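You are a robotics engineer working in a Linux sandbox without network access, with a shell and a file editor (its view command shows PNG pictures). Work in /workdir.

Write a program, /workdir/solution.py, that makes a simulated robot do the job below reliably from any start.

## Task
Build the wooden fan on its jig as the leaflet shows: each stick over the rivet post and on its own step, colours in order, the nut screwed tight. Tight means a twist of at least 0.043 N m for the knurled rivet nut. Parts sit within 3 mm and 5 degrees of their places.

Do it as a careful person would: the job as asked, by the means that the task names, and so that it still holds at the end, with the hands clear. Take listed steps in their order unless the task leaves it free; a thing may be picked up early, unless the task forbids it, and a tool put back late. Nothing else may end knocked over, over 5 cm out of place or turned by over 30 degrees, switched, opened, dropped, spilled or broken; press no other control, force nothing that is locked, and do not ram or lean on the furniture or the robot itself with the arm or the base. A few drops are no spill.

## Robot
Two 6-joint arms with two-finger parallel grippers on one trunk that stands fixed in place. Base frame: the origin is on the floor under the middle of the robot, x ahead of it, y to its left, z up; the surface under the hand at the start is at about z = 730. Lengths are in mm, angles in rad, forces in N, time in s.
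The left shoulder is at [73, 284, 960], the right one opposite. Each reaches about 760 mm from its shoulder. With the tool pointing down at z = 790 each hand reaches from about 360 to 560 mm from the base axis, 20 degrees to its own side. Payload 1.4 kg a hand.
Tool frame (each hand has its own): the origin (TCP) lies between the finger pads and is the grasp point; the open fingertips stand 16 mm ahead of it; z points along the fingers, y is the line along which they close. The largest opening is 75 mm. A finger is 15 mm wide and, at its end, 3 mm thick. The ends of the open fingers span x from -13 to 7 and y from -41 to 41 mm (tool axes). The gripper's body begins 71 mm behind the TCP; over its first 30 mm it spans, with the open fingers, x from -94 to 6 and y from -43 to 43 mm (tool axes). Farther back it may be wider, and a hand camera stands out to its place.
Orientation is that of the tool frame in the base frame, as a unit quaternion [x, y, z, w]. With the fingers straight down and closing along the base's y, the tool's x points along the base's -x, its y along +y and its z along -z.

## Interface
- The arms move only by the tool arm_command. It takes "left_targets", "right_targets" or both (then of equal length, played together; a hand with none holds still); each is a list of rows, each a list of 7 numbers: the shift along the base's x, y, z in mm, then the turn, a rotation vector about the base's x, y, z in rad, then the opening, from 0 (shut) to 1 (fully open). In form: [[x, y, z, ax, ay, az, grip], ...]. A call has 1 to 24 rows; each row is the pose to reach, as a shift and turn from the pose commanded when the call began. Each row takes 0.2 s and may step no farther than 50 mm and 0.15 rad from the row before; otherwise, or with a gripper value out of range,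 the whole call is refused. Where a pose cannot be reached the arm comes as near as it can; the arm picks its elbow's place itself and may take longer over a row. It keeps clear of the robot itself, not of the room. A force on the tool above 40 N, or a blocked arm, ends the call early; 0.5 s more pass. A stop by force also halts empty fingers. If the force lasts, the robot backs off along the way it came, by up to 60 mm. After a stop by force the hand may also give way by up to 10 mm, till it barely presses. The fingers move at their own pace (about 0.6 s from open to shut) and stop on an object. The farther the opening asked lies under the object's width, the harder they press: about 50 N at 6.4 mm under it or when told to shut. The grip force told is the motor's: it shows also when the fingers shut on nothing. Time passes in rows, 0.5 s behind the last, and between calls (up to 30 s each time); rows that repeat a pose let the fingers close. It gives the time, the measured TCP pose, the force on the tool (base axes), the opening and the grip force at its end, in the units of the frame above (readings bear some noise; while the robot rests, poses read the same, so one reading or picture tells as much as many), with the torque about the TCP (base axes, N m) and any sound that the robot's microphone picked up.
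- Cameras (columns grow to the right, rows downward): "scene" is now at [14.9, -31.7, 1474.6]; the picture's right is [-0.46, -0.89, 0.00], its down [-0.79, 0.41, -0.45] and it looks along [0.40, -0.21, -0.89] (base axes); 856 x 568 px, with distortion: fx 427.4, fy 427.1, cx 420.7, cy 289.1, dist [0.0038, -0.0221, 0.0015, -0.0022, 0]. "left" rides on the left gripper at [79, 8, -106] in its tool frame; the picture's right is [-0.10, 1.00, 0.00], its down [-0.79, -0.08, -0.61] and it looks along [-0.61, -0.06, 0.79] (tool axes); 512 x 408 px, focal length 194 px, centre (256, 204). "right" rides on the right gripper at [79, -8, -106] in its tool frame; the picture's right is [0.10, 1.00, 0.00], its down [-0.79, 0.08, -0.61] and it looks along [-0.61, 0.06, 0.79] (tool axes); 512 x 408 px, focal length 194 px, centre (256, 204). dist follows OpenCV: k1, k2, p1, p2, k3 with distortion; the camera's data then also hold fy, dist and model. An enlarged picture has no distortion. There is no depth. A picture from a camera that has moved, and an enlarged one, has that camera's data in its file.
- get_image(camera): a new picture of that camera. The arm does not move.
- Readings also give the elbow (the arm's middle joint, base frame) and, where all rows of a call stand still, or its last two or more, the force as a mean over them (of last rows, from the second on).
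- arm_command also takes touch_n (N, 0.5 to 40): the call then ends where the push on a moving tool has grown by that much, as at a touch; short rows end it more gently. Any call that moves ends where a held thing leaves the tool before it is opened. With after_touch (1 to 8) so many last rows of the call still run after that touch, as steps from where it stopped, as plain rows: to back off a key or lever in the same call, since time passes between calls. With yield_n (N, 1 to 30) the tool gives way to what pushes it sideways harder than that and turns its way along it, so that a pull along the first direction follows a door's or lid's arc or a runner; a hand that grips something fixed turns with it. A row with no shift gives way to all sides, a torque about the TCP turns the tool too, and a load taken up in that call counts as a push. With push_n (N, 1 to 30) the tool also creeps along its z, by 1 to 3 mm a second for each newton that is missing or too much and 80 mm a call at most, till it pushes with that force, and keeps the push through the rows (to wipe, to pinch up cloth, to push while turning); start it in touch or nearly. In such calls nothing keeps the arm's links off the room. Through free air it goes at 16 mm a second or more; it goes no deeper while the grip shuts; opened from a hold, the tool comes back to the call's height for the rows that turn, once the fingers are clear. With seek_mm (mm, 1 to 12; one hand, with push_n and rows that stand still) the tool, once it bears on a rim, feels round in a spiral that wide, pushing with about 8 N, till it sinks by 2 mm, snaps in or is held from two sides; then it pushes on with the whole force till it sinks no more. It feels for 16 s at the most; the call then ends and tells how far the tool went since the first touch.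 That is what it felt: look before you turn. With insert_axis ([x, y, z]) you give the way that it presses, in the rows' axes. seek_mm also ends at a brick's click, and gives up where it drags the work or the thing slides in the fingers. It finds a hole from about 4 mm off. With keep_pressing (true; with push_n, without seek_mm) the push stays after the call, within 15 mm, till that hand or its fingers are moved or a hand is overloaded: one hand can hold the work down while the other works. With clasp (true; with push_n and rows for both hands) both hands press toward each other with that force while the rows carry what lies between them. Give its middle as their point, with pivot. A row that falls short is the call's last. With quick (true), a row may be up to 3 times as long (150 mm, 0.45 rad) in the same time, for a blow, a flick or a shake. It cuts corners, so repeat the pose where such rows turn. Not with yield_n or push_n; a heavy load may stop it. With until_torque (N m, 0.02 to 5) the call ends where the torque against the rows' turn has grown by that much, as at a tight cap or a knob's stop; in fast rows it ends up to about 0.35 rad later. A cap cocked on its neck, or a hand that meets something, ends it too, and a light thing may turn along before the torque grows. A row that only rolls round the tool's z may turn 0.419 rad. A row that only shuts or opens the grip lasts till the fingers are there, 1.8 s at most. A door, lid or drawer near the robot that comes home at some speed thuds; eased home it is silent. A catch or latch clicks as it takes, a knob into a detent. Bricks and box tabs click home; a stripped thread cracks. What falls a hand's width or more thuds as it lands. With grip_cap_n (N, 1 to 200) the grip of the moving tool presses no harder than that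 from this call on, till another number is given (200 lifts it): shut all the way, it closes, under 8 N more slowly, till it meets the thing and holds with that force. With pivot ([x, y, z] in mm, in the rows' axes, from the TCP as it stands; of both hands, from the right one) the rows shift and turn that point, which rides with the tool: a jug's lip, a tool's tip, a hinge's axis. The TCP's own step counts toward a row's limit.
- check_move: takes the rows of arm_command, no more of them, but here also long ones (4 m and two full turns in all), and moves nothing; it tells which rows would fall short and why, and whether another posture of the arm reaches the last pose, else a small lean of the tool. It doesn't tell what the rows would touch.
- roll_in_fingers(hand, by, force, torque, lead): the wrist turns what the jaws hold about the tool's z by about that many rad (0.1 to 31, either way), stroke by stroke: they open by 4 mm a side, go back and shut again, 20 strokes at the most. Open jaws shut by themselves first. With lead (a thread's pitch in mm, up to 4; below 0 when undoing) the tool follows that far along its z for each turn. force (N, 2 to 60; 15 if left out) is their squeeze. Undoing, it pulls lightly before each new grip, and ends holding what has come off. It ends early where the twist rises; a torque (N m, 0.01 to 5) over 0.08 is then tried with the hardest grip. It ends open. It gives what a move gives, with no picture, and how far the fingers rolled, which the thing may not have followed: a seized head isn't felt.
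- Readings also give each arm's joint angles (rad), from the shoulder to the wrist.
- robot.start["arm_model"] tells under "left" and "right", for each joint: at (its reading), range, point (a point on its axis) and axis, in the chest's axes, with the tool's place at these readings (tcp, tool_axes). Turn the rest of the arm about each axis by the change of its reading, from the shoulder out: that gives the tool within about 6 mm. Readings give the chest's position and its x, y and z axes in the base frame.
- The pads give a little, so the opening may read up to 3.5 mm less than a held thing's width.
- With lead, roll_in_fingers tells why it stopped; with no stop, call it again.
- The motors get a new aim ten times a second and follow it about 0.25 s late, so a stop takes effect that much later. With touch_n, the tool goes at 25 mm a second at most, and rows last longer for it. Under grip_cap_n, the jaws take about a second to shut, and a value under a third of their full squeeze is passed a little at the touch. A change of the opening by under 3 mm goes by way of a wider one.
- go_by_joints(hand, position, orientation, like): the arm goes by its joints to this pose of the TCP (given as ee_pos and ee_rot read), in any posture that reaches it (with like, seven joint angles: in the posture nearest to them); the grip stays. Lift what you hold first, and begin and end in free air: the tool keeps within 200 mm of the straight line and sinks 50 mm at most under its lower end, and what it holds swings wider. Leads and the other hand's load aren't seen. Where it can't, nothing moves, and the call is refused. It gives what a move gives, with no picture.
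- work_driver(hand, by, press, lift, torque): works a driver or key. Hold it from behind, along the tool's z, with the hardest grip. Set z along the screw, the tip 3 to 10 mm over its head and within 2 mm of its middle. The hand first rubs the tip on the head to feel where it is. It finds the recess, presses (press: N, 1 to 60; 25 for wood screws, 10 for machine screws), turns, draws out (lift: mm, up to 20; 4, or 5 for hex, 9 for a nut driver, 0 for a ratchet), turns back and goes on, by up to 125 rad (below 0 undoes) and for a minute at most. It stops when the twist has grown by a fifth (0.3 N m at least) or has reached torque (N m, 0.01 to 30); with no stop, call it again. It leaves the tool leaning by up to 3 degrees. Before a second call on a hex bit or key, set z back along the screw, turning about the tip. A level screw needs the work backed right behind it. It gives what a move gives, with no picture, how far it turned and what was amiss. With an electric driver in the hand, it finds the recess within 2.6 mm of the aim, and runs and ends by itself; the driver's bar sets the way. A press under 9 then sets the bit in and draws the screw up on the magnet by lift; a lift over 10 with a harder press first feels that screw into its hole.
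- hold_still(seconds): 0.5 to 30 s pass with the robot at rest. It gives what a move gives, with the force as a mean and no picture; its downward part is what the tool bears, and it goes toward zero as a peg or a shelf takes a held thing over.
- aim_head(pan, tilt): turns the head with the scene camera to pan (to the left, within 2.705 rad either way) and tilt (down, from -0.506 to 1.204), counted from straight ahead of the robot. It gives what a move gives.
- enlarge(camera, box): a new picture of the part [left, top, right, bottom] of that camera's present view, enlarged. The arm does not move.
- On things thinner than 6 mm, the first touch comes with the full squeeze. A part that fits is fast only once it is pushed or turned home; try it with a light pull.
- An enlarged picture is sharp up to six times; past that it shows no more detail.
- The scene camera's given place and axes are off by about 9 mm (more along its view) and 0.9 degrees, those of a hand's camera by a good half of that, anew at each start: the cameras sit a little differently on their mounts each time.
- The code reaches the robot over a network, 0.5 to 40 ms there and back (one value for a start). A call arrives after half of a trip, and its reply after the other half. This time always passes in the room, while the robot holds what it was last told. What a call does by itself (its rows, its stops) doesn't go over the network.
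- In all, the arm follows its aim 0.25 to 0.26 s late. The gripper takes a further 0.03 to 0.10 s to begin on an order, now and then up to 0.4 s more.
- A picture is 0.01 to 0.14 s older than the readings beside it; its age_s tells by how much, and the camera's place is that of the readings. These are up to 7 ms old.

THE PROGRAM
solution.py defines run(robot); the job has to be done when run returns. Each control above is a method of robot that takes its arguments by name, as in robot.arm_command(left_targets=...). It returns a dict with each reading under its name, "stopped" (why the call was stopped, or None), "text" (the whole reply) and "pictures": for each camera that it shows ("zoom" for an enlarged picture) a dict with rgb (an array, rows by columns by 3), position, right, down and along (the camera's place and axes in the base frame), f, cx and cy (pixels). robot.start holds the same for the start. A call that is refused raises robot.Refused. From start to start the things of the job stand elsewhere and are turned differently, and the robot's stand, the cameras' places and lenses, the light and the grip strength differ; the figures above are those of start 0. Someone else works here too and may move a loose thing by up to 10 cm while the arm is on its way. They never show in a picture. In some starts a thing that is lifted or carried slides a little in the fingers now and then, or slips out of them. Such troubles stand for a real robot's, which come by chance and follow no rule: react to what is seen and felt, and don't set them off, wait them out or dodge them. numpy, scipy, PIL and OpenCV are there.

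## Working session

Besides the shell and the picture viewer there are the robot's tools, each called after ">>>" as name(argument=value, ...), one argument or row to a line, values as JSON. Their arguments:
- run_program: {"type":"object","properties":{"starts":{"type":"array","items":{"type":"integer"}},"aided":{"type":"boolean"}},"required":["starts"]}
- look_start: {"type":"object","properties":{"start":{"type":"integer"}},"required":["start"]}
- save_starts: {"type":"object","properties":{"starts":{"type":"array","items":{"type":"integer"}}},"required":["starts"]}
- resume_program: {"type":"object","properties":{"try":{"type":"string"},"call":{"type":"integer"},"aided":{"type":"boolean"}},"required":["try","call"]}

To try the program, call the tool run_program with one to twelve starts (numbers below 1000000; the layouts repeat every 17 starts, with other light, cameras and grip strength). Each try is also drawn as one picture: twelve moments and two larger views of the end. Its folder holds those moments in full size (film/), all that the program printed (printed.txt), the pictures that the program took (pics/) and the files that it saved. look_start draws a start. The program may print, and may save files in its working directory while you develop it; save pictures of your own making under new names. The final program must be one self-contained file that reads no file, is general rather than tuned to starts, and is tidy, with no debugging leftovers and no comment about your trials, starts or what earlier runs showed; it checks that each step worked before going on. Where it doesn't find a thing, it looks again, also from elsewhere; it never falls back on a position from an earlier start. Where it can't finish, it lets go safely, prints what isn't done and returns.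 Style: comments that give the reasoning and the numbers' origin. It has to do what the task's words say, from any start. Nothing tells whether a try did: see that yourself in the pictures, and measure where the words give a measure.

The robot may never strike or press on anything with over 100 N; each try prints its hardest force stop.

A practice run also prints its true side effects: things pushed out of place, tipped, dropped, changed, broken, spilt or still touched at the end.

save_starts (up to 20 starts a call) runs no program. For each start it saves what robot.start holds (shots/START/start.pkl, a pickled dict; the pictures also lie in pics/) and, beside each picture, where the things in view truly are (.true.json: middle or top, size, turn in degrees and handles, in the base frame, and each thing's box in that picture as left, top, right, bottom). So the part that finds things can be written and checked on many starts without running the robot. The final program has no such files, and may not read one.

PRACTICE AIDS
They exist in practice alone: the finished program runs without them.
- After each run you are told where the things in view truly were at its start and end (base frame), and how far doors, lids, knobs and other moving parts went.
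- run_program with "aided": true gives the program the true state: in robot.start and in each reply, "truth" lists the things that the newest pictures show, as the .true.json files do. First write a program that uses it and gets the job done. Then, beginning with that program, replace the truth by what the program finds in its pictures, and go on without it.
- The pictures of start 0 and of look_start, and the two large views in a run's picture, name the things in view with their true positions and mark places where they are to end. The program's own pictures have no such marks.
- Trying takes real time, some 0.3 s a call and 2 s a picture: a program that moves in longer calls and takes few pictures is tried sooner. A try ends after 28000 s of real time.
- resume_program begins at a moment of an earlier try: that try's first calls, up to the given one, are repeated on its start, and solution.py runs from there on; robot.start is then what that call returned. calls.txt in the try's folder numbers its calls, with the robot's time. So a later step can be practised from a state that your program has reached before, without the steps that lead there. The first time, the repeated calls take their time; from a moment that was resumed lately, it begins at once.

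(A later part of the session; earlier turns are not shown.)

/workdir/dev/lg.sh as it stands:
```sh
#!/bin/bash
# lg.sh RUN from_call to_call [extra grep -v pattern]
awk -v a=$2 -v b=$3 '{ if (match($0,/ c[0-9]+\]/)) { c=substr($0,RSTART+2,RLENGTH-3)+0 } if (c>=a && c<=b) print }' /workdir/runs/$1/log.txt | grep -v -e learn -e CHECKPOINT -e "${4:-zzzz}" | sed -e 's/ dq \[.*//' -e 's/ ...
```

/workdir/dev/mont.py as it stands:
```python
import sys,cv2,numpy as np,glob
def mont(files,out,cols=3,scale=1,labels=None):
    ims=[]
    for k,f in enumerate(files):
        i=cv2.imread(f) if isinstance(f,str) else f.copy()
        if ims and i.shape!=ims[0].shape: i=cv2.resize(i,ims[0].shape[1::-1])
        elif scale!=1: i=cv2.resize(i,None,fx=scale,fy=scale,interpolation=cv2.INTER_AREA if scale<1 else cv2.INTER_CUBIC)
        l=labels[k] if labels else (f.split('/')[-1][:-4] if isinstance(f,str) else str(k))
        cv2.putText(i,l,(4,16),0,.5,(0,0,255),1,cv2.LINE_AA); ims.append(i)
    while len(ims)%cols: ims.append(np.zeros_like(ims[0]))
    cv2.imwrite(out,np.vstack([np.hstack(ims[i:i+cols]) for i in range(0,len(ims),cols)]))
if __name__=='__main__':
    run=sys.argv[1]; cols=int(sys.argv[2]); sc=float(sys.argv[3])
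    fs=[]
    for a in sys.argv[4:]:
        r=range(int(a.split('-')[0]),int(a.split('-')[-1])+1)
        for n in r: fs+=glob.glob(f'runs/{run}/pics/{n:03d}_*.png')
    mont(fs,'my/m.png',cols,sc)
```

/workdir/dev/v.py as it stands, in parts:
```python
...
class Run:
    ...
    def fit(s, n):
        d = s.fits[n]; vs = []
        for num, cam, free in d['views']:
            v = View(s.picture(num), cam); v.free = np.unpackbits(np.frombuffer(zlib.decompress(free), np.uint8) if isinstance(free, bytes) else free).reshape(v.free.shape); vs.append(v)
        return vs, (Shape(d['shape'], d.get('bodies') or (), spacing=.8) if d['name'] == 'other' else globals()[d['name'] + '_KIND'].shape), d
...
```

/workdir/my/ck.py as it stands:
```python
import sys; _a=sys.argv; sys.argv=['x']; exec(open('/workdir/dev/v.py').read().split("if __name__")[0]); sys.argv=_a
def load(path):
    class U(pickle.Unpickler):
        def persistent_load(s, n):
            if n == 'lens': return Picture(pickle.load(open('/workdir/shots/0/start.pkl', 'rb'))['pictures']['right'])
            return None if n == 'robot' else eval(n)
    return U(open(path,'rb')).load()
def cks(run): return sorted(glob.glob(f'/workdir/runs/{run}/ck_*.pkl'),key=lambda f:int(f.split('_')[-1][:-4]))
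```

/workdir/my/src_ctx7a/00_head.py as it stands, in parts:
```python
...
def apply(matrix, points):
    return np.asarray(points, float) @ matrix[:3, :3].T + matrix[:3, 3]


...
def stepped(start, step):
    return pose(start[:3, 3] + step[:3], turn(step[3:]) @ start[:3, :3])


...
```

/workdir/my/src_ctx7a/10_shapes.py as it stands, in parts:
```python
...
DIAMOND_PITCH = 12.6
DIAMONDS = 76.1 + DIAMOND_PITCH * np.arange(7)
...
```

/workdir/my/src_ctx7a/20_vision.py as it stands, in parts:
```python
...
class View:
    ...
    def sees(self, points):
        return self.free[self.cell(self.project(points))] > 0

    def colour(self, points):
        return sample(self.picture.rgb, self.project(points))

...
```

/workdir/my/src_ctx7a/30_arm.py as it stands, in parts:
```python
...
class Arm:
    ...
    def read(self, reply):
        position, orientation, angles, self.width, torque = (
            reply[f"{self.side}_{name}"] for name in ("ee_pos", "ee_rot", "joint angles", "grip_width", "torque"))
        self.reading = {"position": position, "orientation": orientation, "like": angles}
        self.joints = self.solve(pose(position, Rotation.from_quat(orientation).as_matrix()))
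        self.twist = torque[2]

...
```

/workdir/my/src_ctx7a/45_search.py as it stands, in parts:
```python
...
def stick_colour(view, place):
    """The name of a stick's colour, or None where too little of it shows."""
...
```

```bash
cd /workdir
for s in 136 137; do echo == $s; n=$(grep -m1 -n TROUBLE runs/032_start$s/log.txt | cut -d: -f1); sed -n "$((n-12)),$((n+3))p" runs/032_start$s/log.txt | grep -v learn | sed -e 's/ dq \[.*//' -e 's/  */ /g' | cut -c1-170; done
```

```text
== 136
[ 223.0 c192] fit210 STICK q=0.78 n=142 r=12 [-0.9 0.66 5.11 -1.55 -1.1 0.52] 0.05s
[ 223.0 c192] fit211 STICK q=0.83 n=158 r=12 [-0.44 0.43 2.66 -5.26 1.33 -1.2 ] 0.05s
[ 223.0 c192] fit212 STICK q=0.84 n=157 r=12 [-0.27 0.01 0.65 -1.44 -1.01 -0.08] 0.05s
[ 223.0 c192] fit213 STICK q=0.72 n=156 r=12 [-0.16 -0.15 -0.68 2.66 -2.26 0.73] 0.05s
[ 223.0 c192] fit214 STICK q=0.65 n=178 r=12 [-1. -1.43 -1.97 -0.16 -0.65 0.05] 0.05s
[ 223.0 c192] fit215 STICK q=0.62 n=191 r=12 [-1.87 -2.39 -2.51 1.59 -0.88 -0.01] 0.04s
[ 223.0 c192] in hand [ 35.04 0.38 15.05 -12.23 -7.14 -0.23] 10.7
[ 223.0 c192] MISS [ 0.75 -0.27 -8.16 -0.81 -0.53 0.04]
[ 225.8 c193] sink miss(read) [ 0.42 0.22 1.28 -0.28 -0.02 0.26] F [-1.3, 1.1, 2.0]
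[ 225.8 c193] let_go left jig
[ 226.9 c194] fingers 19.0 -> 18.6 0.0
[ 228.8 c195] CHECKPOINT fitted 5 setbacks 0
[ 228.8 c195] TROUBLE the orange is not where it was
[ 228.8 c195] withdraw
[ 230.0 c196] fingers 26.6 -> 26.7 0.1
[ 232.7 c198] CALL go_by_joints {'hand': 'left', 'position': [333.3, -161.8, 813.7], 'orientation': [-0.374, 0.927, -0.011, -0.033], 'like': [0.934, 1.33, 0.0, 0.372, 1.4
== 137
[ 485.7 c375] CHECKPOINT fitted 11 setbacks 0
[ 485.7 c376] fit348 jig q=0.95 n=386 r=7 [ 0.05 -1.06 1.41 0.03 0. -0.11] 0.05s
[ 485.7 c377] fit349 STICK q=0.96 n=245 r=4 [-0.4 -0.26 1. 0.04 0.02 0.09] 0.04s
[ 485.7 c377] OFFSET yellow [-0.4 -0.26 1. 0.04 0.02 0.09] 25.1
[ 485.7 c377] CHECKPOINT fitted 11 setbacks 0
[ 485.7 c377] PLAN 5 0.7 orange [ 325.69 -289.03 750.17] right [0. 0. 0.] [ 0. 0. 27.3] -44 True
[ 485.7 c377] pick right orange 
[ 489.4 c379] fit350 STICK q=1.00 n=282 r=16 [ 0.81 -0.86 -0.25 0. -0.1 -0.29] 0.11s
[ 492.9 c380] settle miss(read) [ 0.17 0.35 -0.75 0.06 0.3 0.11]
[ 492.9 c381] fit351 STICK q=0.98 n=233 r=7 [-1.17 2.41 -0.3 0.23 0.06 0.51] 0.04s
[ 492.9 c381] TROUBLE the orange is not where it was
[ 492.9 c381] withdraw
[ 494.1 c382] fingers 37.8 -> 37.7 0.1
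[ 497.9 c384] CALL go_by_joints {'hand': 'right', 'position': [321.6, -321.2, 858.0], 'orientation': [0.767, 0.641, -0.007, -0.025], 'like': [-0.26, 0.131, 0.0, 2.197, 0.
```

```bash
cd /workdir; for s in 141 143 145 149 147 142; do echo == $s; grep -e TROUBLE -e ' pick ' -e 'CALL arm' -e let_go -e lay_down -e put_aside -e look_round -e tighten runs/032_start$s/log.txt | grep -B1 -A2 -e TROUBLE -e 'CALL arm' | grep -v -e '^--' -e 'TROUBLE the .* fell' | sed -e 's/  */ /g' -e 's/; the commanded pose is now the measured one//' -e 's/^\[ *[0-9.]* /[/' | cut -c1-190; done
```

```text
== 141
[c272] lay_down left 
[c273] CALL arm_command {} left joints allow a turn about the tool's z of: [0.524, -3.665] | stopped in row 4 (left hand): the held thing left the tool
[c277] look_round 
[c291] pick left blue 
[c539] let_go left jig
[c552] TROUBLE the nut is not where it was
[c555] look_round 
[c611] pick left nut 
[c636] let_go left jig
[c649] TROUBLE the nut is not where it was
[c652] look_round 
[c908] pick left nut 
== 143
[c160] pick left orange 
[c168] CALL arm_command {} left joints allow a turn about the tool's z of: [1.047, -3.142] | stopped in row 11 (left hand): the held thing left the tool
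[c172] look_round 
[c186] pick left orange 
[c333] pick right green 
[c345] TROUBLE the green is not where it was
[c348] look_round 
[c362] pick right green 
[c374] TROUBLE the green is not where it was
[c377] look_round 
[c391] TROUBLE neither arm can bring the green to its place
[c394] TROUBLE neither arm can bring the green to its place
[c397] TROUBLE neither arm can bring the green to its place
[c400] TROUBLE neither arm can bring the green to its place
[c403] TROUBLE neither arm can bring the green to its place
[c406] TROUBLE neither arm can bring the green to its place
[c409] TROUBLE neither arm can bring the green to its place
== 145
[c225] lay_down left 
[c227] CALL arm_command {} left joints allow a turn about the tool's z of: [1.396, -2.793] | stopped in row 5 (left hand): the held thing left the tool
[c231] look_round 
[c329] pick left green 
[c331] TROUBLE the green is not where it was
[c334] look_round 
[c348] pick left green 
[c434] pick right green 
[c447] CALL arm_command {} right joints allow a turn about the tool's z of: [0.873, -3.316] | heard: thud | stopped in row 14 (right hand): the held thing left the tool
[c451] look_round 
[c479] pick right green 
[c638] let_go right jig
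[c651] TROUBLE the nut is not where it was
[c654] look_round 
[c937] TROUBLE not found: nut
[c940] look_round 
[c1221] TROUBLE not found: nut
== 149
[c164] pick right post 
[c310] TROUBLE the post does not go in
[c405] CALL arm_command {} right joints allow a turn about the tool's z of: [1.396, -2.793] | stopped in row 10 (right hand): the held thing left the tool
[c409] look_round 
[c690] TROUBLE not found: post
[c693] look_round 
[c975] TROUBLE not found: post
== 147
[c552] pick right nut 
[c555] CALL arm_command {} right joints allow a turn about the tool's z of: [0.698, -0.524] | the right forearm leant on something, up to 10 N | stops so far: 1 | stopped in row 5 (right han
[c558] pick right nut 
[c582] let_go right jig
== 142
[c550] tighten right nut 
[c578] TROUBLE the jig is not where it was
[c581] look_round 
[c864] TROUBLE not found: jig
[c867] look_round 
[c1148] TROUBLE not found: jig
```

```bash
cd /workdir; cat > my/c1.py <<'E'
exec(open('/workdir/my/ck.py').read())
r=Run('032_start137')
for i in (350,351):
    vs,sh,d=r.fit(i); p=stepped(d['place'],d['step']); v=vs[0]
    cream, plain = (apply(p, np.outer(xs, X)) for xs in (DIAMONDS, DIAMONDS - DIAMOND_PITCH / 2))
    print(stick_colour(v,p), v.sees(cream), v.sees(plain)); print(np.c_[v.colour(cream),v.colour(plain)].round())
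E
python3 my/c1.py; python3 dev/v.py 032_start137 2 0.8 f350 f351
```

```text
orange [ True  True  True  True  True  True  True] [ True  True  True  True  True  True  True]
[[166. 167. 157. 150. 110.  96.]
 [169. 170. 159. 153. 113.  98.]
 [174. 175. 164. 158. 117. 102.]
 [171. 173. 164. 163. 120. 103.]
 [175. 175. 163. 165. 123. 105.]
 [174. 176. 166. 161. 118. 100.]
 [173. 175. 162. 163. 119. 100.]]
red [ True  True  True  True  True  True False] [ True  True  True  True  True  True False]
[[130. 130. 125. 107.  82.  81.]
 [138. 139. 136. 121.  95.  91.]
 [146. 147. 143. 132. 105.  98.]
 [158. 157. 150. 145. 109.  95.]
 [167. 169. 162. 154. 118. 103.]
 [175. 177. 171. 160. 125. 117.]
 [ 44.  45.  43. 162. 133. 124.]]
```

View /workdir/my/m.png

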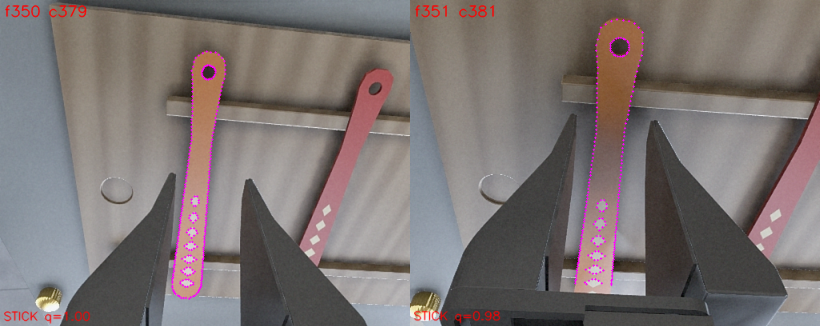

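```bash
cd /workdir; echo == 141; dev/lg.sh 032_start141 519 552 'fit.* jig' | grep -v -e arrive| cut -c1-120; echo; dev/lg.sh 032_start141 621 640 'fit.* jig' | grep -e MISS -e 'in hand' -e post -e sink -e NUT| cut -c1-120;  echo; dev/lg.sh 032_start141 916 940 'fit.* jig' | grep -e MISS -e 'in hand' -e post -e sink -e NUT | cut -c1-120; echo == 145;  dev/lg.sh 032_start145 615 645 'fit.* jig' | grep -e MISS -e 'in hand' -e post -e sink -e NUT -e PLAN| cut -c1-120
```

```text
== 141
[c519] settle miss(read) [-3.42 3.01 -2.15 0.64 0.21 0.05]
[c520] fit286 NUT q=0.91 n=212 r=5 [ 0.02 0.26 0.1 -0.16 0.05 -0.06]
[c521] settle miss(read) [ 0.11 -1.62 2.06 -0.35 -0.33 -0.03]
[c522] fit287 NUT q=0.97 n=212 r=5 [-0.26 0.19 0.02 -0.07 0.03 -0. ]
[c523] settle miss(read) [ 0.16 -1.82 0.26 -0.04 -0.12 -0.17]
[c524] fit288 NUT q=0.96 n=212 r=5 [ 0.03 -0.19 -0.06 -0.06 0.01 0.03]
[c525] fingers 0 -> 16.8 59.0
[c526] start_nut left 
[c529] fit290 NUT q=0.93 n=191 r=3 [-0.16 0.17 0.54 0.16 0.53 0.09]
[c529] in hand [ 0.5 0.15 9.65 -8.71 15.05 -59.86] 16.8
[c530] fit291 other q=0.97 n=35 r=2 [ 1.34 -1.1 0.02 0.01 0.02 -0. ]
[c530] post [ 1.34 -1.1 ] 0.97 35
[c531] settle miss(read) [ 0.2 -1.18 1.42 0. 0.02 -0.07]
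[c532] MISS [ 0.99 -1.38 3.7 -0.01 -0.2 -0.07]
[c533] settle miss(read) [-0.73 0.62 -0.13 -0.1 0.16 -0.19]
[c534] MISS [-0.58 0.42 -0.18 -0.17 0.17 -0.03]
[c535] fit294 NUT q=0.90 n=193 r=3 [-0.15 -0.02 0.08 -0.5 0.08 0.23]
[c535] in hand [ 0.63 0.11 9.53 -8.29 15.32 -60.16] 16.8
[c536] settle miss(read) [ 0.07 -0.32 -0.45 0.06 0.2 -0.06]
[c537] MISS [-0.22 -0.42 -0.4 0.06 0.22 -0.11]
[c538] sink miss(read) [ 0.59 -1.02 7.21 -0.2 0.01 -0.03] F [0.3, -0.9, 7.0]
[c539] let_go left jig
[c540] fingers 26.5 -> 27.0 0.0
[c543] fit297 NUT q=0.28 n=424 r=4 [-0.5 -0.66 -5.95 -0.01 0.11 -0.13]
[c543] OFFSET nut None 54.1
[c546] fit299 NUT q=0.32 n=424 r=4 [-0.09 -0.25 1.26 -0.15 -0.01 -0.18]
[c546] OFFSET nut None 54.1
[c549] fit301 NUT q=0.34 n=424 r=4 [-0.08 0.61 2.61 -0.06 -0.03 0.08]
[c549] OFFSET nut None 54.1
[c552] fit303 NUT q=0.32 n=424 r=4 [-1.13 -0.96 0.46 0.09 0.05 -0.07]
[c552] OFFSET nut None 54.1
[c552] TROUBLE the nut is not where it was
[c552] withdraw

[c621] fit357 NUT q=0.90 n=212 r=5 [-0.14 0.18 0.05 0.02 -0.04 -0.07]
[c626] fit359 NUT q=0.84 n=179 r=3 [-1.25 0.41 2.18 -0.59 -0.73 -0.15]
[c626] in hand [ 0.9 0.25 6.85 -17.86 18.79 -88.68] 16.2
[c627] post [-0.84 0.25] 0.94 35
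[c629] MISS [-0.61 -1.91 2.41 0.11 -0.11 -0.18]
[c631] MISS [-0.22 0.43 0.12 -0.01 0.11 -0.03]
[c632] fit363 NUT q=0.82 n=174 r=3 [-0.98 0.14 0.62 0.38 0.03 -0.12]
[c632] in hand [ 1.57 0.26 5.9 -18.18 18.57 -88.48] 16.2
[c634] MISS [ 0.73 -0.02 -0.47 -0.02 0.03 0.11]
[c635] sink miss(read) [ 6. -2.02 8.7 -0.51 -1.37 0.35] F [0.1, -0.6, 5.4]
[c640] fit366 NUT q=0.32 n=424 r=4 [-0.04 0.01 -0.76 0.06 -0.03 -0.02]

[c917] fit528 NUT q=0.97 n=212 r=5 [-0.01 -0.04 -0.19 -0.02 -0.03 -0.11]
[c923] fit530 NUT q=0.97 n=184 r=3 [ 0.17 0.21 -0.7 0.05 0.21 -1.21]
[c923] in hand [ 1.24 0.06 10.08 -0.38 0.37 -118.78] 16.2
[c924] post [0.08 0.26] 0.97 37
[c926] MISS [ 0.37 -0.06 0.42 0.12 0.14 -0.06]
[c927] fit533 NUT q=0.95 n=183 r=3 [ 0.12 0.07 -0.2 0.16 -0.01 -0.7 ]
[c927] in hand [ 1.1 0.03 10.28 -0.34 0.18 -118.08] 16.2
[c929] MISS [-0.11 0.11 -0.66 0.13 -0.08 -0.11]
[c930] sink miss(read) [-0.42 0.39 4.75 0.14 -0.08 0.04] F [0.0, -0.2, 5.1]
[c935] fit536 NUT q=0.82 n=424 r=4 [ 0.19 -0.32 0.97 0.17 -0.03 0.04]
[c940] fit539 NUT q=0.97 n=424 r=4 [-0.42 -0.02 1.01 -0.19 0.16 -0.15]
== 145
[c617] PLAN 1 33.0 nut [ 656.12 -269.29 739.84] right [ 4.19 -31.82 14.61] [ 0. 0. 54.1] -15 True
[c619] fit348 NUT q=0.99 n=212 r=21 [ 1.28 -1.25 1.44 0.05 -0.3 3.53]
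[c621] fit349 NUT q=0.89 n=212 r=7 [-1.6 2.57 0.24 0.09 0.31 0.04]
[c623] fit350 NUT q=0.89 n=231 r=5 [-0.62 -0.06 -0.07 0.02 0.08 0.09]
[c628] fit352 NUT q=0.78 n=185 r=3 [-2.23 -0.18 1.83 -0.09 -2.47 -0.12]
[c628] in hand [ 1.14 -0.19 8.89 3.97 29.3 14.34] 16.2
[c629] post [ 0.33 -0.4 ] 1.0 33
[c631] MISS [ 0.71 -0.88 2.49 -0. -0.04 -0.19]
[c633] MISS [-0.71 -0.19 0.15 -0.22 0.01 -0.1 ]
[c634] fit356 NUT q=0.89 n=186 r=3 [-0.79 -0.1 0.41 -0.2 -0.08 -0.26]
[c634] in hand [ 1.62 -0.3 8.15 4.22 29.19 14.55] 16.2
[c636] MISS [ 0.5 -0.35 0.3 -0.14 0.01 -0.04]
[c637] sink miss(read) [ 3.33 2.17 8.61 0.3 -0.68 0.06] F [-0.7, -0.5, 4.9]
[c642] fit359 NUT q=0.31 n=424 r=4 [-0.14 -0.88 -3.04 -0.04 0.04 0.15]
[c645] fit361 NUT q=0.34 n=424 r=4 [-0.22 -1.28 -1.28 0.03 -0.04 0.04]
```

```bash
cd /workdir; echo == 142; dev/lg.sh 032_start142 536 580 'settle' | cut -c1-125; for s in 138 139 140 144 147; do echo $s; n=$(grep -n start_nut runs/032_start$s/log.txt | tail -1 | cut -d: -f1); sed -n "$n,$((n+60))p" runs/032_start$s/log.txt | grep -e ' sink' -e 'OFFSET' -e ' post ' | head -3 | sed -e 's/  */ /g' | cut -c1-100; done
```

```text
== 142
[c536] fit285 NUT q=0.92 n=176 r=3 [ 0.1 0.28 -0.08 -0.22 -0.01 -0.52]
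[c536] in hand [ 0.67 -0.21 8.36 0.16 0.1 121.07] 16.5
[c537] fit286 other q=1.00 n=38 r=2 [-1.16 0.34 0.01 -0. -0.02 -0. ]
[c537] post [-1.16 0.34] 1.0 38
[c539] fit287 jig q=0.85 n=340 r=7 [-1.66 1.64 -1.68 -0.03 0.25 0.21]
[c539] MISS [ 0.62 -2.06 1.86 0.18 0. -0.17]
[c541] fit288 jig q=0.86 n=336 r=5 [ 0.21 -0.24 0.15 -0.04 -0.07 -0.1 ]
[c541] MISS [-0.85 -0.44 -0.57 -0.1 0. 0.03]
[c542] fit289 NUT q=0.90 n=177 r=3 [ 0.03 -0.06 0.1 0.19 -0.1 -0.21]
[c542] in hand [ 0.73 -0.21 8.26 0.13 -0.16 121.28] 16.5
[c544] fit290 jig q=0.86 n=339 r=6 [-0.08 -0.17 0.02 -0.04 -0.02 0.06]
[c544] MISS [-0.1 0.46 0.49 -0.03 0.32 -0.07]
[c545] sink miss(read) [ 0.89 0.88 4.42 -0.12 -0.04 -0.07] F [1.1, 1.1, 5.6]
[c546] let_go right jig
[c547] fingers 26.5 -> 26.4 0.1
[c549] fit291 jig q=0.92 n=385 r=9 [ 0.35 -1.57 1.33 -0.05 -0.02 -0.58]
[c550] fit292 NUT q=0.66 n=424 r=4 [ 0.88 0.06 0.48 0.01 -0.02 0.27]
[c550] OFFSET nut [ 0.88 0.06 0.48 0.01 -0.02 0.27] 54.1
[c550] tighten right nut 
[c552] fit293 jig q=0.86 n=400 r=16 [ 0.19 0.35 0.34 0.36 -0.42 -0.29]
[c554] fit294 jig q=0.95 n=348 r=7 [-2.95 3.42 -1.31 0.31 0.26 0.54]
[c555] fit295 NUT q=0.92 n=334 r=4 [ 0.01 -0.24 0.41 -0.09 -0.29 0.43]
[c555] OFFSET nut [ 0.01 -0.24 0.41 -0.09 -0.29 0.43] 54.1
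[c556] swing 308 390 twist -0.01 w 29.4 F [3.9, 1.6, -1.5] miss [-0.1 -3.07 -6.83 -0.62 0.43 -0.46]
[c557] fingers 0 -> 17.5 20.7
[c559] swing 390 225 twist 0.02 w 16.9 F [3.8, 2.0, -1.7] miss [ 2.2 -1.56 -6.79 -0.95 -0.29 0.04]
[c560] fingers 29.5 -> 29.8 0.0
[c561] swing 225 308 twist 0.0 w 29.8 F [-1.2, -1.2, 0.2] miss [-1.16 -0.85 2.59 -0.1 -0.2 -0.12]
[c562] fit296 jig q=0.96 n=353 r=6 [ 1.03 0.2 0.33 0.09 -0.14 -0.13]
[c563] fit297 NUT q=0.86 n=424 r=4 [-0.22 -0.36 -0.15 -0. -0.23 -0.54]
[c563] OFFSET nut [-0.22 -0.36 -0.15 -0. -0.23 -0.54] 54.425135107606366
[c564] swing 308 390 twist -0.04 w 29.8 F [2.0, 0.6, -2.6] miss [-1.4 -3.78 -7.1 -0.6 0.92 -0.37]
[c565] fingers 0 -> 17.9 21.0
[c567] swing 390 225 twist 0.04 w 17.9 F [4.8, 2.4, -1.4] miss [ 1.99 -0.58 -6.86 -0.82 -0. 0.17]
[c568] fingers 29.5 -> 29.8 0.1
[c569] swing 225 308 twist 0.0 w 29.8 F [-2.6, -1.7, 0.1] miss [ 0.45 0.13 2.73 0.21 -0.19 0.14]
[c570] fit298 jig q=0.97 n=356 r=5 [-0.49 -0.42 -0.09 -0.1 0.07 0.12]
[c571] fit299 NUT q=0.86 n=424 r=4 [-0.08 -0.39 -0.71 0.12 -0.22 -0.7 ]
[c571] OFFSET nut [-0.08 -0.39 -0.71 0.12 -0.22 -0.7 ] 54.30842231043149
[c572] swing 308 390 twist 0.0 w 29.8 F [1.7, 0.1, -1.9] miss [-3.75 -5.49 -8.4 -0.98 1.17 -0.71]
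[c573] fingers 0 -> 17.7 21.1
[c575] swing 390 225 twist 0.01 w 17.3 F [2.7, 1.7, 1.9] miss [ 1.36 -1.02 -1.27 -0.66 -0.24 -0.08]
[c576] fingers 29.5 -> 29.3 0.0
[c577] swing 225 308 twist -0.05 w 29.3 F [-3.3, -1.9, 0.4] miss [-0.98 -0.93 1.59 0.17 0.29 -0.07]
[c578] fit300 jig q=0.57 n=349 r=5 [ 0.89 0.48 0.19 -0.03 -0.03 0.01]
[c578] fit301 jig q=0.42 n=357 r=5 [-1.25 -1.83 -2.31 -0.74 0.14 -0.04]
[c578] fit302 jig q=0.57 n=350 r=5 [ 0.76 0.7 -0.59 0.13 0.02 -0. ]
[c578] fit303 jig q=0.48 n=349 r=5 [ 0.31 -2.61 1.31 0.06 0.23 -0.02]
[c578] fit304 jig q=0.50 n=345 r=5 [ 0.7 -2.76 1.91 -0.06 0.19 -0.03]
[c578] TROUBLE the jig is not where it was
[c578] withdraw
[c579] fingers 37.3 -> 37.2 0.1
138
[ 634.7 c463] post [-0.49 -1.68] 1.0 35
[ 644.8 c469] sink miss(read) [-1.31 1. 6.45 0.19 0.36 0.16] F [0.5, -0.9, 5.9]
[ 649.8 c474] OFFSET nut [0.26 0.59 1.26 0.05 0.05 0.26] 54.1
139
[3587.6 c2376] post [0.28 0.7 ] 0.93 29
[3620.2 c2394] sink miss(read) [-0.23 -1.14 4.65 -0.6 -0.16 0.18] F [-0.7, -1.3, 2.4]
[3624.2 c2399] OFFSET nut [ 0.08 0.42 1.68 0.03 0.01 -0.22] 54.1
140
[ 661.9 c541] post [-0.09 -0.58] 0.97 38
[ 675.4 c549] sink miss(read) [ 0.05 0.16 4.35 0.08 0.03 -0.05] F [0.4, -0.5, 8.4]
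[ 679.6 c554] OFFSET nut [0.38 0.17 2.22 0. 0.04 0.14] 54.1
144
[ 625.4 c473] post [ 0.38 -0.79] 1.0 29
[ 642.6 c483] sink miss(read) [-0.09 0.39 5.67 -0.01 0.07 -0.21] F [-0.6, -0.9, 4.7]
[ 646.8 c488] OFFSET nut [ 0.06 -0.19 2.04 -0.07 0.1 0.24] 54.1
147
[ 737.5 c575] post [-0.45 -0.75] 0.93 29
[ 747.2 c581] sink miss(read) [0.93 0.75 4.47 0.04 0.01 0.07] F [-0.1, -1.4, 6.1]
[ 751.4 c586] OFFSET nut [ 0.6 -0.15 1.71 -0.05 -0.03 0.14] 54.1
```

```bash
cd /workdir; echo == 149; dev/lg.sh 032_start149 160 235 'fit.* jig' | grep -e PLAN -e 'in hand' -e MISS -e sink -e 'fit' | cut -c1-110 | head -42; echo == 139; grep CAL runs/032_start1{39,49}/log.txt | grep -v CALL| cut -c1-120; grep -m1 PLAN runs/032_start139/log.txt; n=$(grep -n -m1 engage runs/032_start139/log.txt | cut -d: -f1); sed -n "$((n-12)),$((n+90))p" runs/032_start139/log.txt | grep -e 'in hand' -e MISS -e sink -e 'fit.* [Po]' | sed -e 's/  */ /g' -e 's/^\[ *[0-9.]* /[/' -e 's/ [0-9.]*s$//' | cut -c1-110 | head -30
```

```text
== 149
[c161] sink miss(read) [-0.31 -1.14 5.35 -0.32 -0.13 -0.1 ] F [-1.0, -0.8, 5.1]
[c163] PLAN 16 0.7 post [273.77 13.31 730. ] right [0. 0. 0.] [-0. -0. -8.] 0 True
[c167] fit123 POST q=0.94 n=226 r=20 [-5.5 5.97 2.96 0.34 0.71 -0.51]
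[c169] fit124 POST q=0.93 n=224 r=7 [-1.43 1.76 -0.33 0.12 0.15 0.19]
[c171] fit125 POST q=0.96 n=224 r=5 [ 0.1 0.1 0.07 0.06 -0.02 0.06]
[c176] fit127 POST q=0.81 n=236 r=3 [ 0.34 -0.27 0.21 -1.34 0.33 -0.3 ]
[c176] in hand [ 0.64 -0.26 50.13 1.19 0.52 0.22] 4.3
[c178] MISS [ 1.63 -2.8 0.44 -0.39 -0.29 -0.28]
[c180] MISS [ 0.57 0.34 0.34 -0.1 -0.2 0.04]
[c181] sink miss(read) [ 0.74 0.73 11.22 -0.1 -0.32 0.16] F [0.3, -0.2, 7.7]
[c183] fit131 other q=0.76 n=206 r=3 [-1.1 -0.14 1.16 -0.13 0.27 0.97]
[c183] in hand [ 1.72 -0.39 48.96 1.32 0.79 -0.74] 4.3
[c183] MISS [-0.21 0.64 3.1 -0.19 -0.05 1.17]
[c185] MISS [-0.39 -0.2 1.31 0.07 0.21 -0.16]
[c186] sink miss(read) [-0.17 0.23 12.61 0.07 0.21 -0.05] F [-0.7, -0.2, 9.4]
[c188] fit134 other q=0.73 n=204 r=3 [-0.28 -0.04 0.58 -0.1 -0.03 0.12]
[c188] in hand [ 1.99 -0.42 48.38 1.42 0.76 -0.86] 4.3
[c188] MISS [-0.77 0.08 3.72 -0. 0.19 0.01]
[c190] MISS [ 0.77 -0.23 1.77 -0.22 -0.14 -0.04]
[c192] MISS [-0.28 0.12 15.77 -0.12 -0.05 0.09]
[c194] MISS [-0.92 -0.79 15.65 -0.05 0.13 -0.15]
[c196] MISS [-1.49 -1.24 15.81 -0.11 0.09 0.19]
[c198] sink miss(read) [-0.98 -0.62 26.78 0.24 0.08 0.3 ] F [1.9, -0.5, 18.2]
[c200] fit140 other q=0.48 n=260 r=3 [-1.6 -1.03 -1.41 -0.81 -0.24 -0.2 ]
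[c200] fit141 other q=0.57 n=365 r=12 [-10.83 -0.5 -3.87 2.2 1.37 -0.48]
[c200] fit142 other q=0.64 n=339 r=12 [-9.56 -1.1 -8.2 0.2 4.92 0.04]
[c200] fit143 other q=0.68 n=323 r=12 [-6.97 -1.29 -8.15 -0.58 3.36 1.55]
[c200] fit144 other q=0.68 n=303 r=12 [-4.78 -1.49 -7.05 -1.1 1.58 1.41]
[c200] fit145 other q=0.66 n=294 r=12 [-2.73 -1.69 -5.93 -1.58 -0.03 1.59]
[c200] fit146 other q=0.62 n=276 r=12 [-1.34 -1.85 -3.4 -2.32 -0.25 -0.77]
[c200] fit147 other q=0.65 n=270 r=12 [ 0.57 -2.01 -5.26 -2.58 0.46 1.18]
[c200] in hand [ 5.91 -2.14 56.44 2.05 -0.87 -2.33] 4.3
[c200] MISS [-4.2 -1.85 9.51 -0.49 -1.61 1.78]
[c202] MISS [-0.31 -0.08 7.99 0.03 0.09 -0.22]
[c204] MISS [-1.46 -0.49 7.95 -0.01 0.19 -0.01]
[c206] MISS [-0.87 0.02 7.97 0.13 0.29 0.06]
[c208] MISS [-1.02 -0.65 7.88 -0.01 0. -0.22]
[c209] sink miss(read) [-1.18 -0.07 18.88 0.11 0.11 -0.11] F [2.5, -1.0, 14.8]
[c211] fit153 other q=0.70 n=318 r=3 [ 0.59 -0.64 -0.65 -0.83 0.08 1.79]
[c211] in hand [ 5.27 -2.77 57.06 2.9 -0.79 -4.11] 4.3
[c211] MISS [-1.55 -0.23 9.03 -0.62 0.18 1.68]
[c213] MISS [-2.67 -1.73 7.28 -0.11 0.52 0.13]
== 139
runs/032_start139/log.txt:[   7.7 c5] CAL right True [  80.38   -6.76 -102.51]
runs/032_start139/log.txt:[  21.6 c35] CAL left True [  78.92   11.84 -108.3 ]
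runs/032_start149/log.txt:[   7.8 c5] CAL right True [  74.27   -5.14 -106.88]
runs/032_start149/log.txt:[  26.0 c35] CAL left True [  81.39    6.74 -100.33]
[  51.4 c106] PLAN 16 6.1 post [416.89 544.91 730.93] left [  5.24   6.82 -74.87] [-0. -0. -8.] 90 True
[c110] fit179 POST q=0.95 n=225 r=7 [-0.61 1.3 -0.42 0.22 0.26 0.07]
[c112] fit180 POST q=0.94 n=225 r=5 [ 0.02 -0.12 -0.2 0.02 0.11 0.06]
[c117] fit182 POST q=0.97 n=209 r=3 [ 0.04 0.11 1.95 0.43 -0.07 0.78]
[c117] in hand [ -3.41 0.09 50.1 4.78 -6.2 -75.69] 4.1
[c119] MISS [-0.29 -2.53 1.49 -0.69 -0.01 -0.13]
[c121] MISS [-0.36 0.53 -0.43 0.29 0.13 -0.09]
[c122] sink miss(read) [ 0.6 -0.04 4.03 0.31 -0.03 -0.1 ] F [1.0, -1.1, 5.6]
[c124] fit186 other q=0.95 n=172 r=3 [-0.37 -0.23 0.15 0.01 1.16 -0.06]
[c124] in hand [ -3.51 -0.33 49.94 5.51 -5.19 -75.56] 4.1
[c124] MISS [-0.19 0.58 -5.33 0.38 1.2 -0.13]
[c126] MISS [-0.65 0.07 -0.01 -0.03 0.02 -0.05]
[c127] sink miss(read) [-0.39 0.28 4.26 0.02 -0.3 -0.08] F [-1.3, -1.0, 5.4]
[c129] fit189 other q=0.88 n=165 r=3 [ 0.32 0.7 2.01 0.12 -1.15 -0.31]
[c129] in hand [ -2.68 0.2 48.03 4.65 -6.12 -75.31] 4.1
[c129] MISS [-0.36 1.42 -3.2 0.21 -1.35 -0.31]
[c131] MISS [ 0.56 -0.83 2.54 -0.16 0.13 -0.08]
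[c133] MISS [ 0.45 -0.48 2.5 -0.23 0.06 0.08]
[c135] MISS [ 0.34 -0.21 2.57 -0.02 0.03 -0.04]
[c137] MISS [ 0.69 -0.16 2.53 -0.06 -0.28 -0.1 ]
[c138] sink miss(read) [ 0.37 -0.2 13.56 0.1 -0.26 0.05] F [0.1, -0.7, 12.7]
[c140] fit195 other q=0.87 n=168 r=3 [-0.31 0.22 0.78 0.1 0.67 0.57]
[c140] in hand [ -2.29 -0.03 47.29 5.03 -5.46 -75.84] 4.1
[c140] MISS [ 0.66 -0.12 5.22 0.28 0.33 0.62]
[c142] MISS [-0.16 0.71 -2.82 -0.09 0.18 0.18]
[c144] MISS [-0.25 0.67 -2.54 -0.17 0.07 0.11]
[c146] MISS [-0.59 0.66 -1.04 -0.05 -0.07 0.09]
[c147] sink miss(read) [-0.32 0.5 6.63 -0.09 -0.34 0.24] F [0.6, -0.5, 7.7]
[c149] fit200 other q=0.97 n=164 r=3 [ 0.16 0.6 1.63 0.06 -0.58 -0.22]
[c149] in hand [ -1.57 0.31 45.73 4.6 -5.93 -75.66] 4.1
[c149] MISS [-0.51 2.5 -0.86 0.02 -0.84 0.04]
```

```bash
cd /workdir; python3 dev/v.py 032_start149 4 0.62 f127 f131 f134 c200 032_start139 f182 f186 f189 f200; for d in runs/032_start1*; do n=$(grep -n -m1 engage $d/log.txt | cut -d: -f1); echo -n "${d: -3}: "; sed -n "$((n-3)),\$p" $d/log.txt | awk '/let_go|TROUBLE/{exit} /in hand/{gsub(/[][]/," "); printf "z%s ", $7} /sink/{gsub(/[][]/," "); printf "| sink %s ", $7}' | cut -c1-150; echo; done
```

```text
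136: z50.66 | sink 2.86 z51.22 

137: z52.11 | sink 2.39 z51.55 

138: z52.08 | sink 1.88 z51.69 

139: z50.1 | sink 4.03 z49.94 | sink 4.26 z48.03 | sink 13.56 z47.29 | sink 6.63 z45.73 | sink 16. z45.93 | sink 15.73 z45.89 | sink 8.39 z44.97 | sink 16.

140: z51. | sink 2.7 z51.61 

141: z50.69 | sink 2.04 z50.95 

142: z51.74 | sink 2.84 z51.48 

143: z51.36 | sink 2.82 z51.57 

144: z49.57 | sink 2.48 z48.57 

145: z52.23 | sink 2.35 z52.28 

147: z52.21 | sink 3.8 z51.39 | sink 4.68 z50.97 | sink 8.18 z50.93 | sink 4.96 z52.06 

149: z50.13 | sink 11.22 z48.96 | sink 12.61 z48.38 | sink 26.78 z56.44 | sink 18.88 z57.06 | sink 18.23 z57.84 | sink 16.97 z58.42 | sink 16.08 z59.26 | s
```

View /workdir/my/m.png

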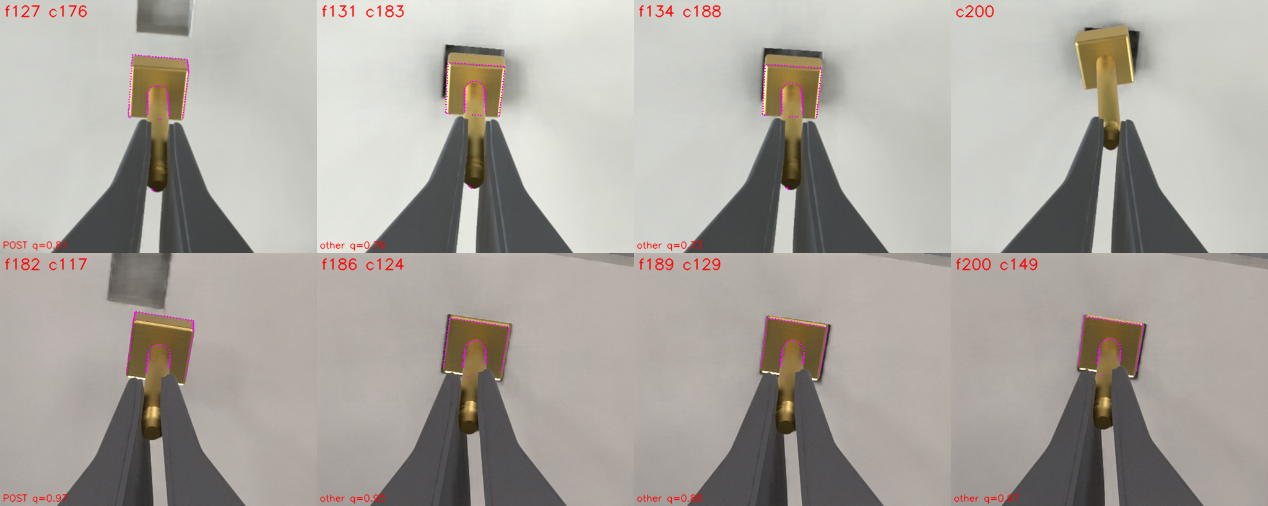

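```bash
cd /workdir; grep -e TROUBLE -e PLAN runs/032_start139/log.txt | sed -e 's/  */ /g' -e 's/^\[ *[0-9.]* /[/' | cut -c1-110 | sed -n '9,45p'; for d in runs/032_start1*; do echo -n "${d: -3}: "; awk '/ engage /{n=0; on=1} on&&/ sink /{n++} /let_go|TROUBLE/{if(on) printf "%d ", n; on=0}' $d/log.txt; echo; done
```

```text
[c983] PLAN 16 0.5 post [348.32 242.23 730. ] left [0. 0. 0.] [-0. -0. -8.] 0 True
[c1141] TROUBLE the post does not go in
[c1233] PLAN 15 6.0 washer [257.69 431.3 749.28] left [ 0. 0. 45.] [0. 0. 3.8] -45 True
[c1391] TROUBLE the washer does not go in
[c1436] PLAN 14 11.7 guard [ 436.64 -107. 751.49] right [14.98 -7.95 -1.05] [0. 0. 7.5] 69 True
[c1524] TROUBLE the guard does not go in
[c1531] TROUBLE the post is not seen in its socket
[c1538] TROUBLE the post is not seen in its socket
[c1546] PLAN 14 12.2 guard [ 434.57 -107.12 751.52] right [14.98 -7.95 -1.05] [0. 0. 7.5] 69 True
[c1558] TROUBLE the post is not seen in its socket
[c1577] PLAN 13 7.9 red [ 393.84 -111.86 750.16] right [10. 0. 0.] [0. 0. 9.7] 56 True
[c1605] PLAN 12 6.1 orange [ 310.27 -121.24 750.18] right [10. 0. 0.] [ 0. 0. 11.9] 44 True
[c1633] PLAN 11 4.3 yellow [ 476.34 -103. 750.4 ] right [4.99 7.99 0.35] [ 0. 0. 14.1] 31 True
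[c1657] PLAN 10 12.4 green [517. 455.11 750.19] left [0. 0. 0.] [ 0. 0. 16.3] 19 True
[c1735] PLAN 9 12.0 blue [391.93 454.94 750.2 ] left [0. 0. 0.] [ 0. 0. 18.5] 6 True
[c1763] PLAN 8 11.0 blue [ 351.67 -116.69 750.43] right [ -24.93 7.75 -177.39] [ 0. 0. 20.7] -6 True
[c1787] PLAN 7 11.4 green [518.17 -98.74 749.85] right [ -24.93 7.75 -177.39] [ 0. 0. 22.9] -19 True
[c1813] PLAN 6 1.0 yellow [476.02 454.92 750.46] left [0. 0. 0.] [ 0. 0. 25.1] -31 True
[c1941] TROUBLE the yellow does not go in
[c1975] PLAN 5 1.7 orange [308.86 455.16 750.47] left [0. 8. 0.] [ 0. 0. 27.3] -44 True
[c2018] PLAN 4 1.8 red [350.86 455.08 750.24] left [0. 0. 0.] [ 0. 0. 29.5] -56 True
[c2040] PLAN 3 3.9 guard [434.74 454.94 751.59] left [-4.99 7.99 -0.35] [ 0. 0. 33.1] -69 True
[c2101] TROUBLE the left arm does not reach there
[c2110] PLAN 3 4.0 guard [328.32 242.23 733.6 ] left [0. 8. 0.] [ 0. 0. 33.1] -69 True
[c2144] PLAN 2 5.5 washer [ 275.52 -260.37 751.59] right [ 0. 0. 30.] [318.32 -57.77 733.8 ] 0 False
[c2160] PLAN 2 0.8 washer [318.32 -57.77 733.8 ] left [ 0. 0. 30.] [ 0. 0. 36.9] -30 True
[c2309] TROUBLE the washer does not go in
[c2365] PLAN 1 10.9 nut [ 181.09 -196.82 745.96] right [ 8.38 31.26 -29.21] [ 0. 0. 54.1] 60 True
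136: 1 2 2 2 2 
137: 1 2 2 2 2 2 2 2 2 2 2 
138: 1 2 2 2 2 2 2 2 2 2 2 2 2 2 2 
139: 13 13 9 13 13 13 13 8 13 4 13 2 2 2 2 6 2 2 2 13 3 3 2 5 2 13 5 
140: 1 2 2 2 2 2 2 2 2 2 2 2 2 2 2 
141: 1 2 2 2 2 2 2 2 2 2 2 2 2 2 2 
142: 1 3 2 2 2 2 2 2 2 2 2 2 2 2 2 
143: 1 2 2 2 2 2 2 2 2 
144: 1 3 2 2 2 2 2 2 2 2 2 2 2 2 2 
145: 1 2 3 2 2 2 2 3 2 2 2 2 2 2 2 
147: 4 2 2 2 2 2 2 2 2 2 2 2 2 2 2 
149: 13 8 
```

```bash
cd /workdir; dev/lg.sh 032_start143 333 390 | grep -v -e 'r=4 ' | cut -c1-125 | head -36
```

```text
[c333] OFFSET blue [-0.1 0.52 0.14 -0.02 -0.15 -0.44] 20.7
[c333] PLAN 7 4.4 green [ 615.92 -293.94 749.99] right [10. 0. 0.] [ 0. 0. 22.9] -19 True
[c333] pick right green 
[c335] fit217 STICK q=1.00 n=187 r=17 [ 0.34 -1.62 -1.04 -0.01 -0.07 -0.36]
[c336] settle miss(read) [ 2.58 -2.32 3.42 -0.21 0.19 -0.63]
[c337] fit218 STICK q=0.99 n=283 r=7 [-0.76 3.15 -1.09 -0.12 0.03 0.47]
[c338] settle miss(read) [ 4.07 -0.89 6.85 -0.12 -0.58 -0.13]
[c339] fit219 STICK q=0.99 n=283 r=5 [ 0.09 0.05 0.12 -0.1 -0.11 0.06]
[c340] settle miss(read) [ 1.95 1.05 4.19 0.15 -0.16 -0.17]
[c341] fit220 STICK q=0.99 n=275 r=5 [-0.1 -0.07 -0.25 -0. -0. -0.05]
[c342] settle miss(read) [ 4.3 -1.24 5.38 0.06 -0.56 -0.12]
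[c343] fit221 STICK q=0.99 n=280 r=5 [ 0.25 0.06 0.13 0.02 -0.11 -0.08]
[c344] fingers 0 -> 0.0 38.4
[c345] fingers 30.0 -> 30.0 0.1
[c345] TROUBLE the green is not where it was
[c345] withdraw
[c346] fingers 38.0 -> 37.9 0.1
[c348] CALL go_by_joints {'hand': 'right', 'position': [617.8, -330.3, 861.3], 'orientation': [0.733, 0.672, 0.074, 0.081], '
[c348] look_round 
[c362] SEARCHED right [ 380.51 -350.43 929.4 ] missing [] [('washer', [345.0, -406.0, 750.0]), ('nut', [371.0, -271.0, 750.0]
[c362] PLAN 7 6.3 green [ 642.6 -299.29 749.93] right [15. 0. 0.] [ 0. 0. 22.9] -19 True
[c362] pick right green 
[c364] fit225 STICK q=1.00 n=208 r=16 [ 1.11 2.1 -0.44 0.04 -0.05 0.07]
[c365] settle miss(read) [ 1.22 0.5 6.54 -0.12 -0.84 0.58]
[c366] fit226 STICK q=0.99 n=280 r=7 [-0.27 0.27 -0.39 -0.11 0.21 0.2 ]
[c367] settle miss(read) [ 1.62 0.23 4.99 -0.23 -0.36 0.26]
[c368] fit227 STICK q=0.98 n=277 r=6 [ 0.07 0.15 -0.17 -0. 0.15 -0.08]
[c369] settle miss(read) [-1.68 1.2 0.26 0.04 0.1 0.19]
[c370] fit228 STICK q=0.98 n=268 r=5 [-0.25 -0.33 0.05 -0.04 0.09 -0.04]
[c371] settle miss(read) [ 1.4 -0.18 4.4 -0.15 -0.44 0.22]
[c372] fit229 STICK q=0.98 n=278 r=5 [ 0.11 0.04 -0.13 0.07 0.04 0.1 ]
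[c373] fingers 0 -> 0.0 38.3
[c374] fingers 30.0 -> 30.0 0.1
[c374] TROUBLE the green is not where it was
[c374] withdraw
[c375] fingers 38.0 -> 37.9 0.0
```

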